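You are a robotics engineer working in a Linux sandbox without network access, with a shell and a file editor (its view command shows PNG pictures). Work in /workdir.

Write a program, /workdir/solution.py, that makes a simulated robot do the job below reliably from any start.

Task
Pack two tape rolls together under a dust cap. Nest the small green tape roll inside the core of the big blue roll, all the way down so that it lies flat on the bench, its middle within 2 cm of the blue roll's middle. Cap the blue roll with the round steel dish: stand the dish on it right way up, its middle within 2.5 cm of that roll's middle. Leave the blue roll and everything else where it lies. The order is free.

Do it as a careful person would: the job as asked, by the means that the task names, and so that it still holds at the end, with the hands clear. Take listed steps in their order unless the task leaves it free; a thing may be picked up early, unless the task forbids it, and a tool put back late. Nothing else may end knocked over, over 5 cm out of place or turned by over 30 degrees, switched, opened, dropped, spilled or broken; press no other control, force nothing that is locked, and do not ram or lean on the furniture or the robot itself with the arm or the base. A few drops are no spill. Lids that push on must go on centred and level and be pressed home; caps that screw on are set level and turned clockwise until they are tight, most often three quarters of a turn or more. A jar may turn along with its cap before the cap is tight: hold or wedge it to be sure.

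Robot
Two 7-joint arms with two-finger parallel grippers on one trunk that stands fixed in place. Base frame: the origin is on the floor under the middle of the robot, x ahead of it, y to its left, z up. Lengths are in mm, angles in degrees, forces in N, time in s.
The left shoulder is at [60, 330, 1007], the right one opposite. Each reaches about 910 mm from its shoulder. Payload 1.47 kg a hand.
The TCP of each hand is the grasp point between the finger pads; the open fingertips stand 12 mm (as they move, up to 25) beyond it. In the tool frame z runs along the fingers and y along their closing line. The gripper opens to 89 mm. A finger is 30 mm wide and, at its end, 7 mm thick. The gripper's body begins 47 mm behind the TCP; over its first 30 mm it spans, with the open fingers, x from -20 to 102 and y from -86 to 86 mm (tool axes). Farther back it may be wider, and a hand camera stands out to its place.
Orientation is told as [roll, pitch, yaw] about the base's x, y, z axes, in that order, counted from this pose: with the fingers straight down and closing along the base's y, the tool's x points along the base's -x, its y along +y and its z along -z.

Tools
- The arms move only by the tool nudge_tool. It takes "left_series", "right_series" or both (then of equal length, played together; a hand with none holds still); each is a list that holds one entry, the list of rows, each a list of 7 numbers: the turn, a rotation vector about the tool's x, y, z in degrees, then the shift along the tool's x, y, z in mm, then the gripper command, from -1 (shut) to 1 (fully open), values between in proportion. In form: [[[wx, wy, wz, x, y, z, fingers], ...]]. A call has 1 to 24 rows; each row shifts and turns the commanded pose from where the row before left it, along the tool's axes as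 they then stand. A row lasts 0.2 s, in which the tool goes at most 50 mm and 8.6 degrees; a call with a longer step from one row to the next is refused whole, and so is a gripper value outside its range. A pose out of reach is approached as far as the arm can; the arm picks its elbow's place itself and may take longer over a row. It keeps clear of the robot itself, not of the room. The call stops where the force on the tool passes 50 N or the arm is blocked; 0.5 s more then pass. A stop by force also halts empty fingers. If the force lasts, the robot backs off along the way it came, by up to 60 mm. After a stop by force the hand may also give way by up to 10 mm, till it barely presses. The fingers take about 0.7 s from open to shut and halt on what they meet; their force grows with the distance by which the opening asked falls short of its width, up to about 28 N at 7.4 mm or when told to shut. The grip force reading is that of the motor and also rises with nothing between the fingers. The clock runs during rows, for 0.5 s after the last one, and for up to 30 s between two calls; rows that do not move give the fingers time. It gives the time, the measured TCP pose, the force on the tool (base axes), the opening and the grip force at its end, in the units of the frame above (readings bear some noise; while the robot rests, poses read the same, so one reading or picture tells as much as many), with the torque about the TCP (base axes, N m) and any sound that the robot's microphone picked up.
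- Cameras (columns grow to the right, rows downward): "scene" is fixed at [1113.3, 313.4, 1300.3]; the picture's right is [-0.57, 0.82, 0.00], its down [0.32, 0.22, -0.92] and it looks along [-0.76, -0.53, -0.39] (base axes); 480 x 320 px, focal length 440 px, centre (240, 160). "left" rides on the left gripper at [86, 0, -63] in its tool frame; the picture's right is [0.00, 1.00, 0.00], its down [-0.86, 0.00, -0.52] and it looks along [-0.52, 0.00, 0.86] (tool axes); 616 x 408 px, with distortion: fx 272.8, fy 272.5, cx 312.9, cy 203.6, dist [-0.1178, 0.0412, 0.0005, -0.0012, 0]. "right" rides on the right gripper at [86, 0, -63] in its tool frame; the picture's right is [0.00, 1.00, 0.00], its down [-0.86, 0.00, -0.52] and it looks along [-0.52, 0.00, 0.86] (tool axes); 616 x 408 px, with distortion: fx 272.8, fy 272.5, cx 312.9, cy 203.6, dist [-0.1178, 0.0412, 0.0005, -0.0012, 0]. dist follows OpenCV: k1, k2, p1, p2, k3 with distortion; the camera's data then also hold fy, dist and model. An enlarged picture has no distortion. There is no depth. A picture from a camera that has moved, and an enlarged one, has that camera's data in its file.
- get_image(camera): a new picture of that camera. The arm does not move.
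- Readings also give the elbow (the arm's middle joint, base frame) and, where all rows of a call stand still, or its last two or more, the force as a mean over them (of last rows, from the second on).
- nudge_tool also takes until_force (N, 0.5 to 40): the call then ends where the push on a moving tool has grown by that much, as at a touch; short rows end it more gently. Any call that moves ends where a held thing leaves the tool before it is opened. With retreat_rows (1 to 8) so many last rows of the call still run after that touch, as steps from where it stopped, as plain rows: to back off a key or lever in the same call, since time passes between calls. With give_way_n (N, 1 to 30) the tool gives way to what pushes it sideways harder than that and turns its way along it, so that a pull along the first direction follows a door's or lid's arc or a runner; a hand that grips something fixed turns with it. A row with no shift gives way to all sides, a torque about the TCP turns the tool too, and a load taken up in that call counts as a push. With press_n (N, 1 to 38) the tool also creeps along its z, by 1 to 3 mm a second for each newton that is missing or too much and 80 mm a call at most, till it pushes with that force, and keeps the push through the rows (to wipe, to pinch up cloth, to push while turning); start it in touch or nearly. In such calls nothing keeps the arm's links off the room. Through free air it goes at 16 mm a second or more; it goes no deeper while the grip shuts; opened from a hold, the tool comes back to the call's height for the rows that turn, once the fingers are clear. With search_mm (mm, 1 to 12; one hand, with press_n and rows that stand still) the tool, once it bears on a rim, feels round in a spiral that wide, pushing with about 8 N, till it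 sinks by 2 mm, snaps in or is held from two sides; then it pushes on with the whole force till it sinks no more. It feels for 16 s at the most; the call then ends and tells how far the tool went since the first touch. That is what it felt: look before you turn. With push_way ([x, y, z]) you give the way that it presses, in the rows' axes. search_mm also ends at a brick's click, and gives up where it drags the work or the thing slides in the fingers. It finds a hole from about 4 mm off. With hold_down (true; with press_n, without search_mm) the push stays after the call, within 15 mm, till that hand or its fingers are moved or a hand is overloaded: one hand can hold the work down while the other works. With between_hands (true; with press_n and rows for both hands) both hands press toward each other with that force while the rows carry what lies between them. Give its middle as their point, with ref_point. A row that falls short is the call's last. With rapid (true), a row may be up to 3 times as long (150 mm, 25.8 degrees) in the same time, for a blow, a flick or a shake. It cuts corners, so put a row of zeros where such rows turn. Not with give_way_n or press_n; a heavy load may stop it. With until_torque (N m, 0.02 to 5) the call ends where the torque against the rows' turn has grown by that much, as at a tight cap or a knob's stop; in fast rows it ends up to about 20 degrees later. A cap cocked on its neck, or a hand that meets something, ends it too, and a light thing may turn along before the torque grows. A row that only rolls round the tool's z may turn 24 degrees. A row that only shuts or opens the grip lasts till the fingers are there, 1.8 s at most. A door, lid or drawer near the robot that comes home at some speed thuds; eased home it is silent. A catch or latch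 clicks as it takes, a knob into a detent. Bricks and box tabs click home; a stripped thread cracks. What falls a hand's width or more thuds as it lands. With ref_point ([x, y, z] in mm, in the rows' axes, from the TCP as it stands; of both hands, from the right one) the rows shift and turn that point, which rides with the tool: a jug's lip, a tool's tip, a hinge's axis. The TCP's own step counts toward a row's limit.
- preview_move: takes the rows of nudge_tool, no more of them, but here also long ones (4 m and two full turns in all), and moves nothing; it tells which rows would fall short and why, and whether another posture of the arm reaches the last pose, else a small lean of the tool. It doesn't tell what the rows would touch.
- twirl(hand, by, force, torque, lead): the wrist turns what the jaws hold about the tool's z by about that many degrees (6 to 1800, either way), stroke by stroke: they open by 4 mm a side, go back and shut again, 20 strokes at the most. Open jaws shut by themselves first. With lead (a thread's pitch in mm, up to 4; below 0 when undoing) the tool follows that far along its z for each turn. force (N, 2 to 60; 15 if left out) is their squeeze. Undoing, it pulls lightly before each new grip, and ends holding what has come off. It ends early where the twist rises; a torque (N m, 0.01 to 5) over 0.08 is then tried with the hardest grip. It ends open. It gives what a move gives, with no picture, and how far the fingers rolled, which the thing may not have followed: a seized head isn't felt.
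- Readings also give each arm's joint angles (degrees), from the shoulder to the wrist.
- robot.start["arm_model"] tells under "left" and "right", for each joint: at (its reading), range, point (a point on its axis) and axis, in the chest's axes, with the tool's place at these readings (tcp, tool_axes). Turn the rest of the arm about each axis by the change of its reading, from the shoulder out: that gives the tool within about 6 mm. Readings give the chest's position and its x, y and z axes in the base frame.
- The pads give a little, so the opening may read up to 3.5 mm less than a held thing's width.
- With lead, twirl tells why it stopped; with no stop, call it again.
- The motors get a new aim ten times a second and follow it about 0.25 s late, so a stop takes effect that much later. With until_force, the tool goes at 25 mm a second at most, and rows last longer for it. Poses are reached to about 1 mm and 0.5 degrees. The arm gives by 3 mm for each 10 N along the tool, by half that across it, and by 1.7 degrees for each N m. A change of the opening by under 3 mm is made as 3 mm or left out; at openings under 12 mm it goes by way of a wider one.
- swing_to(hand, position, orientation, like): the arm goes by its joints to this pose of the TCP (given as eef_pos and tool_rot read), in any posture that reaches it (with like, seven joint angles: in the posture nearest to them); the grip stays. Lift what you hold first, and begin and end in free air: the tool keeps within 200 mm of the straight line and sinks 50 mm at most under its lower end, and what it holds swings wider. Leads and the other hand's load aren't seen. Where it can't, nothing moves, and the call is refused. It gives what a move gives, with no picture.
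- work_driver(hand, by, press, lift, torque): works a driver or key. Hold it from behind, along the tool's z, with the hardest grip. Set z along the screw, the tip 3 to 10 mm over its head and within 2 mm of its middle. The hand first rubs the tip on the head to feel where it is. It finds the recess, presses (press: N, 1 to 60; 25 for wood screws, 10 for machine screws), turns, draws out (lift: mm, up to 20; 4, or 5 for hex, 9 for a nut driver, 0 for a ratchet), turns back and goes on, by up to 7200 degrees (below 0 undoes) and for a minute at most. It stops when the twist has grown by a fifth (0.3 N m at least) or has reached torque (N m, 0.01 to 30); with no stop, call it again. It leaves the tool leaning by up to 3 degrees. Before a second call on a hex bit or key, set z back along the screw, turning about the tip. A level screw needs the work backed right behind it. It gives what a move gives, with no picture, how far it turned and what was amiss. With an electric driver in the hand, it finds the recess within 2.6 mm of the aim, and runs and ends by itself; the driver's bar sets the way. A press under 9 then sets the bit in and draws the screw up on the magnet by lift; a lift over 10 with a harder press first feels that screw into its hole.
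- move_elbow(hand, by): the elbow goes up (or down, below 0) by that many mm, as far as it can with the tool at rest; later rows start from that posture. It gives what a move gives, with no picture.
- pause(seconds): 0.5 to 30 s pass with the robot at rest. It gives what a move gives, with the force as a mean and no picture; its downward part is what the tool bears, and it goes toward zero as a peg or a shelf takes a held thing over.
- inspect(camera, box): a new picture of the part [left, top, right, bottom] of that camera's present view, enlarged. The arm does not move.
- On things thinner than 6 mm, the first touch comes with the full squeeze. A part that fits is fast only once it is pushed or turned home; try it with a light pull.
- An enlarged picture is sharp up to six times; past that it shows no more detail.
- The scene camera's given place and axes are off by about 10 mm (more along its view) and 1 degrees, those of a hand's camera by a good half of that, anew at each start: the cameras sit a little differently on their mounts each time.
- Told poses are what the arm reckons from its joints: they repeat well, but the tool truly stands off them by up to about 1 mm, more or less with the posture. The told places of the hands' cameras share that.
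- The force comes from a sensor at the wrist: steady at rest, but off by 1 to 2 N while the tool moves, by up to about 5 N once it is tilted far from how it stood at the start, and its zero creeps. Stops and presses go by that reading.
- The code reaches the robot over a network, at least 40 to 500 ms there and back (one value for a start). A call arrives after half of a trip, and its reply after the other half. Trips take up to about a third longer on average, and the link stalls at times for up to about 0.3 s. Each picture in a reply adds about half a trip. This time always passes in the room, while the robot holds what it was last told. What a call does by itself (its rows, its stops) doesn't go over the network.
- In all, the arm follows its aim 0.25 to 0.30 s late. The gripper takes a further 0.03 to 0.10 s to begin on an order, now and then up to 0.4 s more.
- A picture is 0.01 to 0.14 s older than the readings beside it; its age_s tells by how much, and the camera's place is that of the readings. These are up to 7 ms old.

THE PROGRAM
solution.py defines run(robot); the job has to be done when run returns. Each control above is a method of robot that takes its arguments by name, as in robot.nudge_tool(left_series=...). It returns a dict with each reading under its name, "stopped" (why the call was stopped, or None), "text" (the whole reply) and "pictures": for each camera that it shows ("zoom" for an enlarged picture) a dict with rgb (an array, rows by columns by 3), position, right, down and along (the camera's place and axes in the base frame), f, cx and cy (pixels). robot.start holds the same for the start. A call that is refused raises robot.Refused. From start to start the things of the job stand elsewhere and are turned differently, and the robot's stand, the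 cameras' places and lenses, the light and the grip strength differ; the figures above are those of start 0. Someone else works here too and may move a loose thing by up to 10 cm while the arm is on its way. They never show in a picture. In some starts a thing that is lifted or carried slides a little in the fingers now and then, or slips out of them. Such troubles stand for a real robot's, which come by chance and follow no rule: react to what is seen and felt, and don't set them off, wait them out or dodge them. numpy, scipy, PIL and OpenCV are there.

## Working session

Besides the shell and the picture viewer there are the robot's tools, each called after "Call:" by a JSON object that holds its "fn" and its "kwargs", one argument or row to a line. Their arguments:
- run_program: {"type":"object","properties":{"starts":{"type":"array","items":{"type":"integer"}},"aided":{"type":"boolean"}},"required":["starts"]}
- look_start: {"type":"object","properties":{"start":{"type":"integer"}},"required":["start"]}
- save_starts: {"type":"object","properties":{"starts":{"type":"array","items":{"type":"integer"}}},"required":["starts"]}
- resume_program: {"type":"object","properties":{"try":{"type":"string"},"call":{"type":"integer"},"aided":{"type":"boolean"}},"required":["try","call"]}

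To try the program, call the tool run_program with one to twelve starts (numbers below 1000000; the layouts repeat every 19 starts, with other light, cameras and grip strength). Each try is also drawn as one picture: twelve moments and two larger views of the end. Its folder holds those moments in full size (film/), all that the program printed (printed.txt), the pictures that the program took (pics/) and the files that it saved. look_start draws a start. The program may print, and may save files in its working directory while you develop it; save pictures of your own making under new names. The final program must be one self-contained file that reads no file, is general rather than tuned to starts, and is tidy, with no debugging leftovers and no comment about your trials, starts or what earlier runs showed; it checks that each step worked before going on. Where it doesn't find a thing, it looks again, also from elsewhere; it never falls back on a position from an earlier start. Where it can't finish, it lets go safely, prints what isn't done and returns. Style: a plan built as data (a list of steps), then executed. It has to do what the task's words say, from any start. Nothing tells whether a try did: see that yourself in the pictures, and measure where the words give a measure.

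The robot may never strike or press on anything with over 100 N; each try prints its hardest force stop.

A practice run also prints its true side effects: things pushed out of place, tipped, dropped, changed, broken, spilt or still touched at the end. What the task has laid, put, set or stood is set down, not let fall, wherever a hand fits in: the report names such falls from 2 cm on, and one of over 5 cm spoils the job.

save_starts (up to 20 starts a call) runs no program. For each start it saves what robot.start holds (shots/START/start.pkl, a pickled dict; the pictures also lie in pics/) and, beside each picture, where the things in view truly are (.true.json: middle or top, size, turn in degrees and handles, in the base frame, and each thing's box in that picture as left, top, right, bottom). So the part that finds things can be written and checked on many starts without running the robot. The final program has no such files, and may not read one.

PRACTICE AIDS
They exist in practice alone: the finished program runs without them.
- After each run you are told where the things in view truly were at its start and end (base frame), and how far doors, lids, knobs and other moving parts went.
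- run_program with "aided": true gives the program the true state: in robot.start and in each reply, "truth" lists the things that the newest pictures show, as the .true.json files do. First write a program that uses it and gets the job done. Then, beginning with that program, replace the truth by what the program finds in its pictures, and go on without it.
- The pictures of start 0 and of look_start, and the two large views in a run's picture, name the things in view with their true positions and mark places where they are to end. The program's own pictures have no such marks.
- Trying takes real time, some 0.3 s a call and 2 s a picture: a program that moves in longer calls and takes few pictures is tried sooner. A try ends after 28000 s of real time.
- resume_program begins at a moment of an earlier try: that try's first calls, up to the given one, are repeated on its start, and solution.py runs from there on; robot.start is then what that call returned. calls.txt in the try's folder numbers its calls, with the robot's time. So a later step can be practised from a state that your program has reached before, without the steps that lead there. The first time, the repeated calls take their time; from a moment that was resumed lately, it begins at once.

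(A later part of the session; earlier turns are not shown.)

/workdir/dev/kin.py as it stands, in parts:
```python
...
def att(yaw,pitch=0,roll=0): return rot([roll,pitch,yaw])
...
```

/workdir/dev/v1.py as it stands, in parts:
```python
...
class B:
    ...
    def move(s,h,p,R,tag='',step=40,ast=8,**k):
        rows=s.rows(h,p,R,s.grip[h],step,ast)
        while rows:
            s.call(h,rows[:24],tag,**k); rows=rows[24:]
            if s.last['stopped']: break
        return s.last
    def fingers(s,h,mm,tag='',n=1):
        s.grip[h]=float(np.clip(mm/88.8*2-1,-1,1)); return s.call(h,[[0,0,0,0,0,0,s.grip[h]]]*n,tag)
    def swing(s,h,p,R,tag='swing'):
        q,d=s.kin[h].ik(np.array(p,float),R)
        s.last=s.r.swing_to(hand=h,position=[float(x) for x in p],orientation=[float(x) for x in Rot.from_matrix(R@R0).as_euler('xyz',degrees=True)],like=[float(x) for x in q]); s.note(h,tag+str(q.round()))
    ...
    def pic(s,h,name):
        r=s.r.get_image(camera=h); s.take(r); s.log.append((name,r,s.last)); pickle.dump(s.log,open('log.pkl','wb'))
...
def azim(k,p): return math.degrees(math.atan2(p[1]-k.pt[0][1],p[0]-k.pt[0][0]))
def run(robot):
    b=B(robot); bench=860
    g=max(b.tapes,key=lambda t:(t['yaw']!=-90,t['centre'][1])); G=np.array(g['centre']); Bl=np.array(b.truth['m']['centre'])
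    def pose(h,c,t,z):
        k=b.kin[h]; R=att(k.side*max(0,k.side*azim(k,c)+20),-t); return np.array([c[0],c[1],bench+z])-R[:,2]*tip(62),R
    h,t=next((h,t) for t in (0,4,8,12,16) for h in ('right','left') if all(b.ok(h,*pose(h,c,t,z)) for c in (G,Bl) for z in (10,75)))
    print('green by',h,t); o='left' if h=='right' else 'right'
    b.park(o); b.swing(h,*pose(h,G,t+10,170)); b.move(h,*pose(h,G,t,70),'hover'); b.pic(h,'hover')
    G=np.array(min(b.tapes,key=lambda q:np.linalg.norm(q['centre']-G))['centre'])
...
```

View /tmp/a.png

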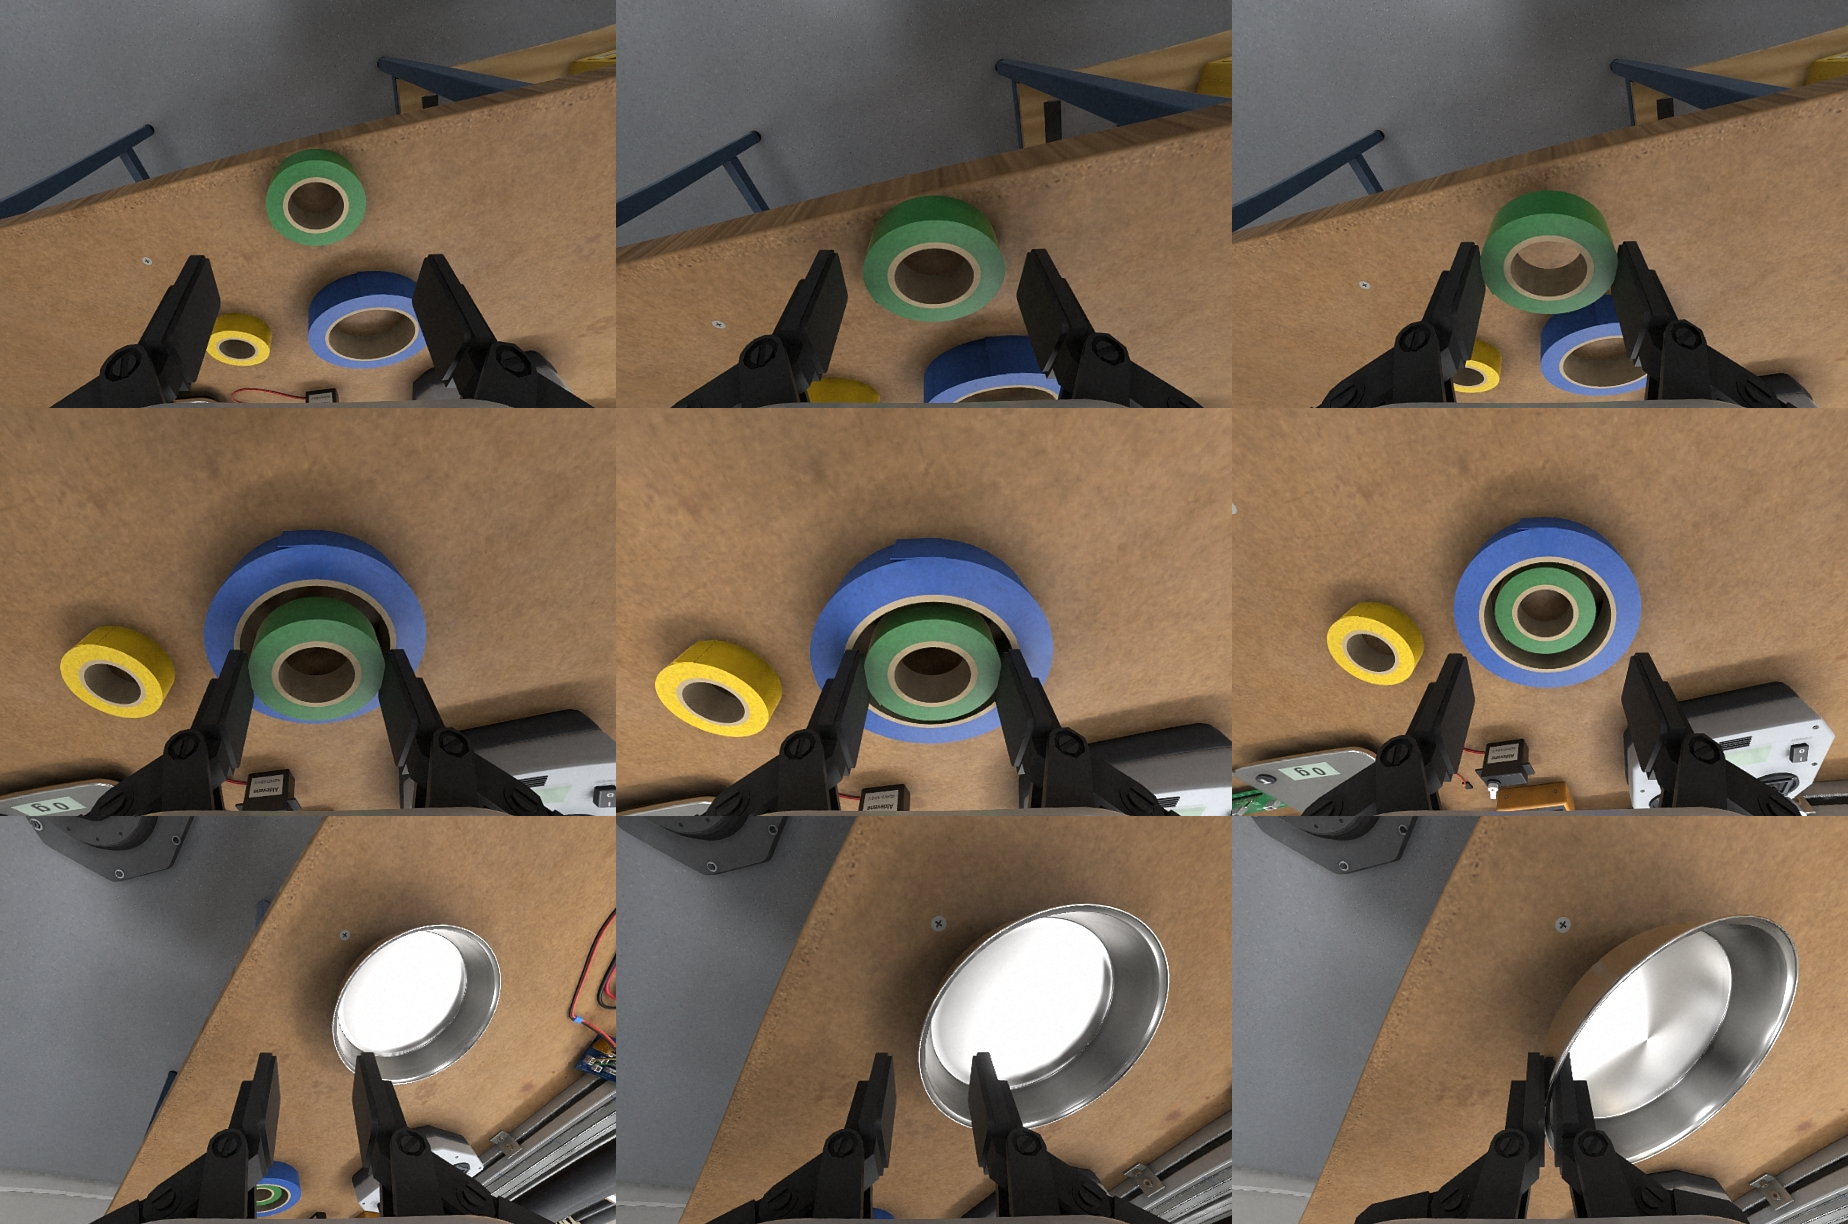

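```bash
cd /workdir; python3 - <<'E'
s=open('dev/v1.py').read()
head=s[:s.index('def run(robot)')]
head="_f=open('out.txt','w')\ndef print(*a): _f.write(' '.join(map(str,a))+'\\n'); _f.flush()\n"+head
open('dev/head.py','w').write(head)
E
cat > dev/v2.py <<'E'
def run(robot):
    b=B(robot); bench=860; h='left'
    def dpose(h,c,z,fl=0,r=70):
        k=b.kin[h]; a=-10; u=-np.array([math.cos(math.radians(a)),math.sin(math.radians(a)),0])
        R=att(a+k.side*90,0,-k.side*fl); return np.array([c[0],c[1],bench+z])+u*r-R[:,2]*24.4,R
    D=np.array(b.truth['p']['centre'])
    p,R=dpose(h,D,120); b.swing(h,p+[-40,0,0],R); b.fingers(h,30); b.move(h,*dpose(h,D,55),'near');robot.pause(seconds=2); b.pic(h,'d')
    for fl,z in ((0,17),(0,9),(-4,9),(-4,17),(4,9),(-8,12),(0,25),(0,13)):
        D=np.array(b.truth['p']['centre']); print('====',fl,z,b.truth['p'])
        r=70-(28-z)*math.tan(math.radians(fl))
        b.move(h,*dpose(h,D,55,fl,r),'near')
        b.move(h,*dpose(h,D,z,fl,r),'down',step=5,until_force=5)
        b.fingers(h,0,'grip',2)
        b.move(h,*dpose(h,D,z+50,fl,r),'lift',step=15)
        b.move(h,*dpose(h,D+[0,-80,0],z+50,fl,r),'carry',step=25); b.pic(h,f'd{fl}_{z}')
        b.move(h,*dpose(h,D,z+50,fl,r),'carry',step=25)
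        b.move(h,*dpose(h,D,z-3,fl,r),'lower',step=4,until_force=5)
        b.fingers(h,30,'release'); b.move(h,*dpose(h,D,55,fl,r),'up',step=15)
E
cat dev/kin.py dev/head.py dev/v2.py > solution.py
```

```text
(no output)
```

Call:
{"fn": "run_program", "kwargs": {
  "starts": [6],
  "aided": true
}}

```text
start 6: the program ran to its end; ended at 124 s after 85 calls; force stops 0; side effects: dish on the floor; picture: runs/004_start6/film.png
truly, at the start (base frame, mm): insulating tape middle [559.0, -114.0, 869.0], turned 25.0 degrees; bench front top [620.0, 175.0, 860.0], turned -90.0 degrees; parts dish middle [593.0, 388.0, 881.0], turned -70.0 degrees; masking tape middle [531.0, 31.0, 872.0], turned -90.0 degrees; vice screw bar middle [425.0, -880.0, 906.0], turned to 0.0 degrees (shut 0.0, open -200.0); vice jaw middle [499.0, -880.0, 930.0], slid to 0.0 (shut 0.0, open 80.0)
truly, at the end (base frame, mm): insulating tape middle [559.0, -114.0, 869.0], turned 25.0 degrees; bench front top [620.0, 175.0, 860.0], turned -90.0 degrees; parts dish middle [525.0, 468.0, 21.0], turned -24.0 degrees; masking tape middle [531.0, 31.0, 872.0], turned -90.0 degrees; vice screw bar middle [425.0, -880.0, 906.0], turned to 0.0 degrees (shut 0.0, open -200.0); flight battery middle [816.0, 412.0, 876.0], turned -90.0 degrees; vice jaw middle [499.0, -880.0, 930.0], slid to 0.0 (shut 0.0, open 80.0); long black supply lead middle [854.0, 420.0, 863.0]; long red supply lead middle [856.0, 415.0, 863.0]; radio receiver middle [880.0, 389.0, 865.0], turned -90.0 degrees
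truly, parts that move: vice screw bar turns from 0 (shut) to -200 (open) degrees: 0 at the start, 0 to 0 on the way, 0 at the end; vice jaw slides from 0 (shut) to 80 (open) mm: 0 at the start, 0 to 0 on the way, 0 at the end
```

```bash
cd /workdir; python3 - <<'E'
import re,glob
L=open(sorted(glob.glob('runs/*_start6/out.txt'))[-1]).read().split('\n')
for i,l in enumerate(L):
    if l.startswith('===='): print(l[:12], re.search(r"'yaw': [-\d.]+",l).group())
    elif l.startswith(('grip','lift','carry','lower','release','down')):
        print(re.sub(r' J \[.*?\]','',l).split('STOP')[0].replace(' t ',' '),'S' if 'STOP' in l else '',re.search(r"\('p', (.*?)\)",L[i+1]).group(1))
E
```

```text
==== 0 17 {' 'yaw': -70.0
down 10.9 l [523.8, 400.2, 902.3] [0.0, 0.0, 80.1] F [-0.4, 0.6, -0.2] M [-0.08, -0.05, 0.0] o 29.6 0.1    [593.0, 388.0, 881.0], 0
grip 12.5 l [524.9, 400.7, 905.6] [-1.4, -0.1, 80.1] F [-0.8, 0.2, 4.9] M [-0.15, -0.65, 0.01] o 11.1 27.8    [592.0, 388.0, 882.0], 2
lift 14.0 l [523.4, 399.2, 946.5] [2.0, 0.0, 80.1] F [-0.2, 0.2, -3.0] M [0.01, 0.14, 0.0] o 4.4 25.8    [582.0, 389.0, 899.0], 22
carry 15.5 l [524.3, 320.8, 952.6] [-0.5, 0.3, 79.9] F [0.0, 0.2, -3.0] M [0.01, 0.17, -0.01] o 4.4 26.1    [585.0, 310.0, 908.0], 20
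carry 17.3 l [524.3, 400.4, 952.1] [0.0, -0.2, 79.9] F [-0.1, -0.1, -3.0] M [0.04, 0.16, -0.01] o 4.4 26.4    [584.0, 390.0, 907.0], 21
lower 19.3 l [524.3, 400.4, 936.3] [-0.4, -0.4, 80.0] F [0.2, 0.9, -1.5] M [-0.02, -0.11, 0.06] o 4.4 25.9  S [585.0, 390.0, 893.0], 19
release 20.4 l [524.0, 400.2, 935.8] [0.0, 0.0, 80.0] F [-2.3, 0.9, -0.1] M [0.0, -0.04, 0.02] o 30.4 0.7    [579.0, 391.0, 885.0], 6
==== 0 9 {'n 'yaw': -73.0
down 25.2 l [508.6, 405.1, 899.3] [0.0, -0.2, 80.0] F [0.4, 0.4, 1.4] M [0.01, -0.05, 0.02] o 30.0 0.2  S [577.0, 393.0, 881.0], 0
grip 26.9 l [510.0, 405.7, 902.6] [-1.5, -0.3, 79.9] F [-0.6, 0.2, 5.6] M [-0.25, -0.73, -0.02] o 10.7 27.9    [576.0, 393.0, 882.0], 1
lift 28.2 l [506.2, 405.2, 939.2] [1.8, 0.1, 80.4] F [-1.8, 1.1, 2.1] M [-0.05, -0.14, 0.05] o 4.0 19.7    [569.0, 394.0, 891.0], 14
carry 29.8 l [508.9, 324.4, 943.9] [-0.3, -0.4, 80.0] F [-0.1, 2.0, 0.9] M [0.05, -0.21, 0.16] o 2.7 24.9    [571.0, 314.0, 892.0], 17
carry 31.6 l [508.3, 405.0, 943.1] [-0.3, 0.7, 79.4] F [0.1, -1.9, 1.4] M [-0.17, -0.31, -0.17] o 3.1 25.0    [570.0, 393.0, 892.0], 16
lower 32.8 l [508.5, 405.9, 943.1] [-0.4, 0.5, 79.2] F [-1.3, -0.5, 2.0] M [-0.14, -0.31, -0.1] o 3.1 25.0  S [570.0, 394.0, 892.0], 16
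release 34.3 l [508.5, 406.0, 941.9] [0.0, 0.2, 79.7] F [0.0, 0.4, 0.2] M [-0.05, 0.0, 0.0] o 30.0 0.1    [563.0, 394.0, 881.0], 0
==== -4 9 {' 'yaw': -75.0
down 39.0 l [494.8, 405.4, 900.3] [4.1, 0.1, 80.3] F [-0.6, 0.9, 2.4] M [-0.06, -0.07, 0.0] o 30.0 0.1  S [563.0, 394.0, 881.0], 0
grip 40.3 l [495.3, 406.7, 903.6] [2.6, -0.1, 80.4] F [-3.3, 1.2, 6.5] M [-0.13, -0.71, 0.03] o 12.8 28.1    [561.0, 395.0, 882.0], 1
lift 41.7 l [496.3, 404.7, 941.3] [4.7, 0.1, 79.7] F [1.8, 0.2, 2.5] M [-0.12, -0.53, 0.01] o 3.6 25.8    [553.0, 393.0, 895.0], 23
carry 43.2 l [493.0, 325.8, 942.5] [4.7, -0.1, 80.0] F [0.1, 0.5, 1.7] M [-0.13, -0.29, 0.03] o 4.4 26.8    [551.0, 320.0, 896.0], 24
carry 45.0 l [494.1, 406.6, 942.7] [4.2, 0.6, 79.7] F [0.1, -2.3, 0.3] M [-0.17, -0.18, -0.17] o 4.0 26.8    [552.0, 398.0, 896.0], 24
lower 46.2 l [494.1, 406.6, 942.6] [4.1, 0.6, 79.9] F [-1.9, -0.9, 1.4] M [-0.2, -0.14, -0.13] o 4.0 26.0  S [552.0, 398.0, 896.0], 23
release 47.3 l [493.8, 406.6, 942.5] [4.3, 0.0, 79.9] F [-1.5, 0.5, -0.3] M [0.0, -0.01, 0.01] o 30.0 1.4    [546.0, 401.0, 888.0], 10
==== -4 17 { 'yaw': -73.0
down 51.5 l [477.9, 413.1, 900.8] [4.3, -0.1, 79.9] F [0.1, 0.0, -0.1] M [0.0, 0.01, 0.0] o 30.0 0.1    [545.0, 401.0, 881.0], 0
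grip 53.0 l [478.7, 413.4, 904.7] [2.7, -0.1, 79.8] F [-0.9, 0.7, 5.1] M [-0.25, -0.61, -0.02] o 12.4 28.0    [545.0, 401.0, 882.0], 2
lift 54.5 l [475.7, 412.1, 947.0] [5.7, 0.1, 80.0] F [-1.6, -0.1, -0.9] M [-0.05, 0.05, -0.04] o 3.1 25.6    [531.0, 402.0, 897.0], 26
carry 56.1 l [477.3, 333.7, 952.5] [3.6, -0.1, 80.2] F [-0.1, 0.2, -2.8] M [-0.01, 0.15, 0.0] o 3.1 25.1    [535.0, 324.0, 904.0], 24
carry 57.9 l [477.7, 412.9, 951.0] [3.9, 0.0, 80.2] F [-0.3, 0.3, -2.8] M [-0.01, 0.11, 0.0] o 3.1 26.0    [534.0, 403.0, 903.0], 25
lower 59.5 l [477.9, 413.0, 942.5] [3.6, 0.0, 80.1] F [0.0, 0.4, -1.5] M [-0.07, -0.09, 0.01] o 3.1 25.5  S [535.0, 403.0, 896.0], 23
release 60.6 l [477.9, 413.1, 940.9] [4.3, 0.1, 80.2] F [-1.3, 0.7, -0.4] M [-0.04, 0.0, 0.02] o 30.0 0.2    [529.0, 405.0, 888.0], 11
==== 4 9 {'n 'yaw': -75.0
down 65.4 l [459.4, 417.5, 897.8] [-4.2, 0.1, 80.1] F [0.2, -0.3, 0.8] M [0.01, -0.03, -0.01] o 30.0 0.1  S [525.0, 406.0, 881.0], 0
grip 66.7 l [460.4, 419.0, 902.0] [-5.5, -0.1, 80.0] F [-0.7, 0.3, 6.2] M [0.0, -0.75, 0.07] o 8.8 28.0    [527.0, 406.0, 882.0], 2
lift 68.0 l [458.8, 415.7, 938.0] [-2.1, 0.1, 80.0] F [-0.9, 0.0, -2.8] M [0.03, 0.11, -0.01] o 3.6 25.5    [520.0, 404.0, 899.0], 19
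carry 70.3 l [460.6, 337.1, 944.7] [-4.1, 0.2, 79.9] F [0.0, -0.2, 0.3] M [0.05, 0.18, -0.01] o 3.1 25.6    [525.0, 330.0, 902.0], 17
carry 72.9 l [460.4, 417.3, 943.4] [-4.1, 0.2, 79.9] F [0.1, -0.5, 0.0] M [0.09, 0.19, 0.0] o 3.1 25.0    [524.0, 410.0, 901.0], 17
lower 74.7 l [459.8, 417.2, 932.5] [-4.5, 0.2, 79.9] F [-0.1, 0.2, 0.0] M [-0.04, -0.01, 0.0] o 3.1 25.3  S [525.0, 409.0, 892.0], 16
release 76.6 l [459.8, 417.0, 931.1] [-4.1, -0.1, 79.9] F [0.1, -0.5, 0.1] M [0.07, 0.01, 0.0] o 30.0 0.1    [519.0, 413.0, 881.0], 0
==== -8 12 { 'yaw': -72.0
down 81.4 l [451.8, 425.1, 901.4] [7.8, 0.1, 80.1] F [-0.4, -0.3, 1.6] M [-0.08, -0.07, -0.01] o 30.0 0.1  S [519.0, 413.0, 881.0], 0
grip 83.0 l [452.6, 425.4, 903.7] [6.5, 0.1, 80.2] F [0.2, 0.4, 4.7] M [-0.26, -0.63, -0.01] o 14.7 27.9    [518.0, 414.0, 882.0], 1
lift 84.3 l [452.7, 424.6, 945.8] [7.9, -0.3, 80.1] F [3.8, 0.1, 2.4] M [-0.14, -0.6, 0.04] o 4.0 25.9    [509.0, 416.0, 897.0], 25
carry 85.8 l [451.0, 348.7, 947.4] [8.3, -0.8, 80.9] F [-0.4, 6.3, 6.6] M [0.33, -0.58, 0.47] o 3.6 25.9    [506.0, 342.0, 897.0], 26
carry 87.6 l [452.1, 418.1, 944.1] [7.9, 1.6, 78.1] F [0.7, -4.5, 4.7] M [-0.44, -0.65, -0.36] o 4.0 25.9    [507.0, 405.0, 896.0], 24
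lower 88.7 l [451.6, 418.4, 945.6] [7.3, 1.5, 78.1] F [-1.3, 0.0, 4.0] M [-0.1, -0.36, -0.03] o 3.1 25.5  S [507.0, 406.0, 896.0], 25
release 90.2 l [451.1, 418.6, 945.4] [7.1, 1.6, 78.1] F [-1.6, 0.6, -0.6] M [-0.02, 0.02, 0.01] o 30.0 1.2    [500.0, 407.0, 889.0], 12
==== 0 25 {' 'yaw': -78.0
down 94.6 l [358.0, 419.3, 909.3] [0.1, 0.3, 79.8] F [0.0, 0.3, 0.2] M [-0.05, 0.0, -0.01] o 30.0 0.0    [525.0, 468.0, 21.0], 0
grip 96.1 l [358.1, 419.4, 909.5] [-0.1, 0.1, 79.8] F [-0.1, 0.2, 0.5] M [-0.03, -0.01, 0.0] o 0.0 22.4    [525.0, 468.0, 21.0], 0
lift 97.6 l [358.3, 418.8, 960.1] [-0.1, 0.1, 79.7] F [0.1, 0.1, -0.1] M [-0.01, 0.01, -0.01] o 0.0 22.8    [525.0, 468.0, 21.0], 0
carry 99.1 l [357.7, 339.3, 958.9] [0.4, -0.2, 80.3] F [0.3, 0.3, 0.1] M [-0.05, 0.04, -0.01] o 0.0 22.5    [525.0, 468.0, 21.0], 0
carry 100.9 l [358.4, 419.9, 959.1] [-0.4, -0.1, 80.3] F [0.2, 0.3, -0.2] M [-0.04, 0.02, -0.01] o 0.0 23.2    [525.0, 468.0, 21.0], 0
lower 104.4 l [358.3, 418.1, 906.1] [-0.2, 0.2, 79.8] F [-0.1, 0.0, 0.1] M [0.01, -0.02, 0.0] o 0.0 22.6    [525.0, 468.0, 21.0], 0
release 105.7 l [358.3, 418.0, 906.1] [0.3, -0.1, 79.8] F [-0.1, -0.2, 0.0] M [0.04, -0.03, -0.01] o 30.0 0.0    [525.0, 468.0, 21.0], 0
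==== 0 13 {' 'yaw': -24.0
down 110.9 l [455.1, 480.0, 897.4] [-0.2, -0.1, 80.3] F [0.2, 0.1, 0.1] M [-0.01, 0.02, -0.01] o 30.0 0.1    [525.0, 468.0, 21.0], 0
grip 112.4 l [455.1, 480.0, 897.6] [-0.2, -0.1, 79.8] F [-0.1, 0.2, 0.1] M [-0.03, -0.02, -0.01] o 0.0 22.9    [525.0, 468.0, 21.0], 0
lift 113.9 l [456.1, 479.7, 947.0] [0.3, 0.0, 80.2] F [0.1, 0.7, -0.2] M [-0.1, 0.02, -0.01] o 0.0 22.8    [525.0, 468.0, 21.0], 0
carry 115.4 l [456.0, 400.1, 947.4] [0.3, -0.1, 80.2] F [-0.2, 0.0, 0.2] M [-0.01, -0.02, -0.01] o 0.0 22.6    [525.0, 468.0, 21.0], 0
carry 117.4 l [456.2, 480.7, 947.1] [-0.3, 0.1, 79.7] F [-0.2, -0.1, 0.2] M [0.01, -0.02, -0.01] o 0.0 23.1    [525.0, 468.0, 21.0], 0
lower 121.0 l [456.5, 480.7, 893.8] [-0.2, 0.1, 80.2] F [0.0, 0.1, 0.4] M [-0.01, 0.0, -0.01] o 0.0 22.2    [525.0, 468.0, 21.0], 0
release 122.2 l [456.6, 480.6, 893.8] [0.2, -0.2, 80.2] F [-0.4, 0.0, -0.1] M [0.0, -0.06, 0.0] o 30.0 0.1    [525.0, 468.0, 21.0], 0
```

```bash
cd /workdir; cat > dev/v2.py <<'E'
def run(robot):
    b=B(robot); bench=860; h='left'
    def dpose(h,c,z,fl=0,r=70):
        k=b.kin[h]; a=10; u=-np.array([math.cos(math.radians(a)),math.sin(math.radians(a)),0])
        R=att(a+k.side*90,0,-k.side*fl); return np.array([c[0],c[1],bench+z])+u*r-R[:,2]*24.4,R
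    D=np.array(b.truth['p']['centre'])
    p,R=dpose(h,D,120); b.swing(h,p+[-40,0,0],R); b.fingers(h,26); b.move(h,*dpose(h,D,55),'near');robot.pause(seconds=2); b.pic(h,'d')
    for fl,z in ((16,14),(20,14),(24,14),(28,14),(20,4),(20,20),(22,10)):
        D=np.array(b.truth['p']['centre']); print('====',fl,z,b.truth['p'])
        r=lambda z:67+(z-28)*math.tan(math.radians(fl))
        b.move(h,*dpose(h,D,55,fl,r(55)),'near')
        b.move(h,*dpose(h,D,z,fl,r(z)),'down',step=5,until_force=4)
        b.fingers(h,0,'grip',2)
        b.move(h,*dpose(h,D,z+50,fl,r(z)),'lift',step=15)
        b.move(h,*dpose(h,D+[0,-80,0],z+50,fl,r(z)),'carry',step=25); b.pic(h,f'd{fl}_{z}')
        b.move(h,*dpose(h,D,z+50,fl,r(z)),'carry',step=25)
        b.move(h,*dpose(h,D,z-5,fl,r(z)),'lower',step=4,until_force=5)
        b.fingers(h,26,'release'); b.move(h,*dpose(h,D,55,fl,r(55)),'up',step=15)
E
cat dev/kin.py dev/head.py dev/v2.py > solution.py
cat > dev/show2.py <<'E'
import re,glob,sys
L=open(sorted(glob.glob(f'runs/*_start{sys.argv[1]}/out.txt'))[-1]).read().split('\n')
for i,l in enumerate(L):
    if l.startswith('===='): print(l[:12], re.search(r"'yaw': [-\d.]+",l).group())
    elif l.startswith(('grip','lift','carry','lower','release','down')):
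        print(re.sub(r' J \[.*?\]','',l).split('STOP')[0].replace(' t ',' ').replace(',',''),'S' if 'STOP' in l else '',re.search(r"\('p', (.*?)\)",L[i+1]).group(1).replace('.0,',''))
E
```

```text
(no output)
```

Call:
{"fn": "run_program", "kwargs": {
  "starts": [13],
  "aided": true
}}

```text
start 13: the program ran to its end; ended at 129 s after 75 calls; force stops 0; side effects: none; picture: runs/005_start13/film.png
truly, at the start (base frame, mm): insulating tape middle [572.0, -192.0, 869.0], turned -50.0 degrees; bench front top [620.0, 175.0, 860.0], turned -90.0 degrees; parts dish middle [645.0, 335.0, 881.0], turned -38.0 degrees; masking tape middle [559.0, -28.0, 872.0], turned -90.0 degrees; insulating tape middle [660.0, -155.0, 869.0], turned -90.0 degrees
truly, at the end (base frame, mm): insulating tape middle [572.0, -192.0, 869.0], turned -50.0 degrees; bench front top [620.0, 175.0, 860.0], turned -90.0 degrees; parts dish middle [661.0, 338.0, 881.0], turned -27.0 degrees; masking tape middle [559.0, -28.0, 872.0], turned -90.0 degrees; battery plug middle [816.0, 376.0, 894.0], turned -90.0 degrees; flight battery middle [816.0, 412.0, 876.0], turned -90.0 degrees; black battery lead middle [848.0, 265.0, 871.0]; red battery lead middle [851.0, 273.0, 871.0]; flight controller middle [863.0, 262.0, 869.0], turned 46.0 degrees; long black supply lead middle [854.0, 420.0, 863.0]; long red supply lead middle [856.0, 415.0, 863.0]; radio receiver middle [880.0, 389.0, 865.0], turned -90.0 degrees; yellow data tail middle [885.0, 236.0, 895.0]; teal data tail middle [885.0, 234.0, 893.0]; lilac data tail middle [887.0, 236.0, 891.0]; receiver plug middle [879.0, 216.0, 868.0], turned 46.0 degrees
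```

```bash
cd /workdir; python3 dev/show2.py 13
```

```text
==== 16 14 { 'yaw': -38.0
down 12.3 l [577.3 324.1 897.8] [-15.8 0.0 100.1] F [0.3 -0.1 -0.2] M [0.01 0.04 0.0] o 25.5 0.0    [645 335 881.0], 0
grip 13.6 l [577.7 323.0 900.1] [-16.7 0.1 100.0] F [-1.3 -0.8 2.7] M [0.11 -0.41 -0.03] o 6.0 26.8    [646 335 882.0], 1
lift 15.2 l [575.8 323.5 944.9] [-15.2 0.0 100.0] F [0.7 -0.5 -3.0] M [0.03 0.28 0.01] o 6.0 27.1    [644 336 923.0], 5
carry 16.7 l [576.6 243.4 947.7] [-15.8 0.3 100.2] F [0.5 -0.2 -3.3] M [-0.03 0.26 0.01] o 6.0 26.6    [645 255 926.0], 4
carry 18.7 l [576.7 323.0 947.3] [-16.2 -0.2 99.9] F [0.3 -0.3 -3.2] M [-0.01 0.23 0.0] o 6.0 26.8    [645 335 926.0], 4
lower 22.3 l [577.7 322.8 901.0] [-16.7 -0.2 100.0] F [1.4 0.1 -1.3] M [0.03 -0.09 0.04] o 6.0 26.9  S [646 335 882.0], 2
release 23.9 l [576.7 323.2 900.2] [-16.3 0.1 100.0] F [0.1 0.0 -0.2] M [0.0 0.01 -0.01] o 26.1 0.1    [645 335 881.0], 0
==== 20 14 { 'yaw': -38.0
down 28.8 l [576.1 323.6 896.5] [-20.0 0.0 100.0] F [0.1 -0.4 0.3] M [0.05 0.03 0.02] o 26.1 0.0    [645 335 881.0], 0
grip 30.3 l [576.0 323.4 896.2] [-19.9 -0.2 99.9] F [0.2 -1.4 0.0] M [0.08 0.11 -0.04] o 6.0 26.7    [645 335 881.0], 0
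lift 31.9 l [575.7 322.8 946.5] [-19.8 0.2 100.1] F [-0.1 -0.3 -3.4] M [0.0 0.18 0.01] o 6.0 27.0    [645 335 931.0], 1
carry 33.4 l [575.2 242.9 948.2] [-20.4 0.0 100.1] F [-0.1 -0.5 -2.7] M [0.02 0.2 0.0] o 6.0 26.3    [645 255 933.0], 0
carry 35.3 l [576.6 322.5 945.8] [-20.0 0.0 99.8] F [0.3 -0.6 -2.6] M [0.02 0.27 0.01] o 6.0 25.8    [646 334 930.0], 0
lower 39.1 l [575.7 322.5 896.2] [-20.1 -0.1 99.8] F [0.1 -0.4 -1.6] M [0.06 0.15 0.0] o 6.0 27.3  S [645 334 881.0], 0
release 40.2 l [575.8 322.5 896.4] [-20.1 -0.1 99.8] F [0.0 -0.2 -0.1] M [0.03 0.0 0.0] o 26.1 0.1    [645 334 881.0], 0
==== 24 14 { 'yaw': -37.0
down 45.2 l [574.9 322.1 895.7] [-23.7 0.0 100.0] F [0.3 -0.3 0.0] M [0.03 0.04 0.01] o 26.1 0.0    [645 334 881.0], 0
grip 47.7 l [575.4 321.1 895.7] [-23.4 0.0 100.0] F [0.3 -0.3 0.0] M [0.0 0.26 0.01] o 6.0 27.1    [646 334 885.0], 3
lift 50.1 l [574.3 321.9 946.3] [-24.1 0.0 100.0] F [-0.1 -0.2 -3.0] M [-0.02 0.21 -0.01] o 6.0 26.6    [645 335 936.0], 4
carry 51.6 l [575.5 241.9 946.4] [-24.4 0.1 99.7] F [-0.2 -0.4 -3.2] M [0.01 0.19 0.02] o 6.0 26.4    [646 254 937.0], 4
carry 53.5 l [575.3 321.3 946.3] [-24.1 0.0 100.0] F [0.2 -1.0 -3.1] M [0.07 0.24 0.04] o 6.0 26.3    [646 334 936.0], 4
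lower 57.4 l [575.1 322.3 894.0] [-23.8 0.0 100.0] F [0.1 -0.1 -2.3] M [0.0 0.19 0.01] o 6.0 26.9  S [645 335 884.0], 4
release 58.5 l [575.2 322.3 894.0] [-23.7 0.0 100.0] F [0.1 -0.5 -0.2] M [0.07 0.01 0.02] o 26.1 0.1    [646 336 881.0], 0
==== 28 14 { 'yaw': -36.0
down 63.8 l [575.8 323.7 895.4] [-27.8 0.2 100.2] F [0.2 -0.4 -0.1] M [0.04 0.03 0.02] o 26.1 0.1    [646 336 881.0], 0
grip 65.9 l [576.3 323.3 895.3] [-27.6 0.3 100.2] F [0.6 0.0 -0.1] M [-0.05 0.29 -0.01] o 6.0 26.8    [647 336 890.0], 7
lift 68.3 l [576.3 324.1 945.8] [-28.3 0.0 100.1] F [0.0 -0.5 -3.1] M [0.02 0.21 0.03] o 6.0 26.3    [647 337 941.0], 8
carry 69.8 l [575.2 244.0 945.0] [-28.0 -0.1 99.8] F [0.3 -0.5 -2.8] M [0.01 0.27 0.01] o 6.0 26.6    [646 256 940.0], 8
carry 71.7 l [575.8 323.8 945.9] [-28.0 -0.1 99.8] F [-0.2 -0.3 -3.2] M [0.01 0.16 0.01] o 6.0 25.8    [646 336 941.0], 8
lower 75.2 l [576.8 323.5 891.0] [-28.4 0.1 100.3] F [-0.4 -0.5 -1.4] M [0.02 0.18 0.04] o 6.0 26.2    [647 336 887.0], 8
release 76.4 l [577.0 323.5 890.6] [-28.0 0.4 100.3] F [0.0 -0.4 0.3] M [0.04 0.01 0.01] o 26.1 0.1    [651 337 881.0], 0
==== 20 4 {' 'yaw': -36.0
down 82.2 l [583.0 325.3 892.1] [-19.9 0.0 100.0] F [0.0 -0.4 0.6] M [0.05 0.04 0.02] o 26.1 0.0  S [651 337 881.0], 0
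grip 83.8 l [583.5 324.9 895.1] [-20.2 0.1 100.2] F [-0.9 -0.6 4.2] M [0.01 -0.06 0.08] o 6.0 26.5    [653 338 881.0], 0
lift 85.1 l [584.6 325.6 933.4] [-19.4 0.0 100.0] F [0.1 -0.1 -3.3] M [-0.02 0.2 0.0] o 6.0 25.9    [654 338 918.0], 1
carry 86.7 l [584.8 245.3 936.4] [-20.3 0.1 99.5] F [0.3 -0.3 -3.4] M [0.01 0.23 0.01] o 6.0 26.5    [654 257 922.0], 0
carry 88.5 l [585.7 325.4 937.6] [-20.0 -0.1 100.2] F [0.2 -0.2 -3.3] M [-0.01 0.21 0.01] o 6.0 26.6    [655 338 923.0], 0
lower 91.9 l [585.7 324.9 895.3] [-20.2 0.1 100.2] F [0.1 -0.1 -2.4] M [-0.02 0.11 0.01] o 6.0 26.8  S [655 337 881.0], 0
release 93.0 l [585.7 324.9 895.4] [-20.2 0.1 100.2] F [0.0 -0.2 -0.5] M [0.02 -0.02 0.0] o 26.1 0.1    [655 337 881.0], 0
==== 20 20 { 'yaw': -35.0
down 97.9 l [584.6 325.2 902.5] [-20.3 0.1 100.2] F [-0.1 -0.2 -0.3] M [0.02 -0.03 0.0] o 26.1 0.1    [655 337 881.0], 0
grip 100.2 l [583.6 325.1 902.7] [-19.9 0.1 100.2] F [-0.1 -0.4 -0.2] M [0.01 0.18 0.01] o 5.1 25.8    [655 338 881.0], 0
lift 101.8 l [584.7 323.6 954.2] [-20.4 -0.1 99.7] F [2.2 -0.2 0.2] M [0.04 0.31 0.0] o 5.1 26.4    [658 337 929.0], 1
carry 103.3 l [582.8 244.3 953.1] [-20.1 0.0 99.9] F [0.4 -0.1 -2.7] M [-0.06 0.27 0.01] o 4.8 25.3    [656 258 924.0], 1
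carry 105.2 l [583.2 324.6 952.5] [-20.0 0.1 100.2] F [0.1 -0.6 -2.8] M [0.06 0.25 0.05] o 2.7 24.7    [657 338 922.0], 2
lower 108.5 l [583.8 324.7 911.4] [-20.5 -0.1 100.1] F [0.1 -0.3 -1.7] M [0.05 0.18 0.0] o 2.7 24.5  S [658 338 882.0], 1
release 110.4 l [583.7 324.8 910.2] [-20.1 0.2 100.1] F [-0.1 -0.5 -0.1] M [0.06 -0.01 0.02] o 26.1 0.0    [658 337 881.0], 0
==== 22 10 { 'yaw': -29.0
down 115.5 l [590.4 326.6 892.3] [-22.0 -0.1 99.9] F [0.3 -0.1 -0.4] M [0.01 0.03 0.01] o 26.1 0.3    [658 337 881.0], 0
grip 117.0 l [590.1 326.0 894.7] [-22.0 -0.1 99.9] F [-1.5 0.0 3.5] M [0.03 0.12 0.02] o 4.8 25.9    [660 338 882.0], 1
lift 118.6 l [590.2 324.8 939.7] [-21.8 0.1 99.9] F [0.1 0.1 -3.1] M [-0.06 0.22 -0.01] o 4.8 25.1    [660 337 926.0], 1
carry 120.3 l [590.3 245.9 942.6] [-22.2 0.2 100.0] F [0.4 0.1 -3.3] M [-0.04 0.24 -0.01] o 4.8 25.3    [660 258 930.0], 1
carry 122.2 l [590.4 325.3 943.8] [-22.3 -0.1 100.4] F [0.7 -0.1 -2.9] M [0.0 0.28 0.01] o 4.8 25.7    [660 339 931.0], 1
lower 125.9 l [590.7 324.7 894.6] [-21.6 -0.2 99.9] F [0.5 -0.3 -2.4] M [0.02 0.22 0.02] o 4.5 25.6  S [660 338 882.0], 2
release 127.3 l [590.7 324.7 894.6] [-21.6 -0.2 99.9] F [0.2 -0.7 -0.3] M [0.09 0.01 0.03] o 26.1 0.2    [661 338 881.0], 0
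```

```bash
cd /workdir; python3 - <<'E'
import cv2, numpy as np
a=cv2.imread('runs/002_start0/pics/005_zoom.png')[115:335,110:230]
b=cv2.imread('runs/003_start0/pics/005_right.png')[240:350,160:235]
c=cv2.imread('shots/12/pics/000_right.png')[255:365,160:235]
g=lambda x,k:cv2.resize((255*(x/255.)**.5).astype('uint8'),None,fx=k,fy=k,interpolation=cv2.INTER_CUBIC)
cv2.imwrite('/tmp/a.png',np.hstack([g(a,2.5),g(b,5),g(c,5)]))
E
```

```text
(no output)
```

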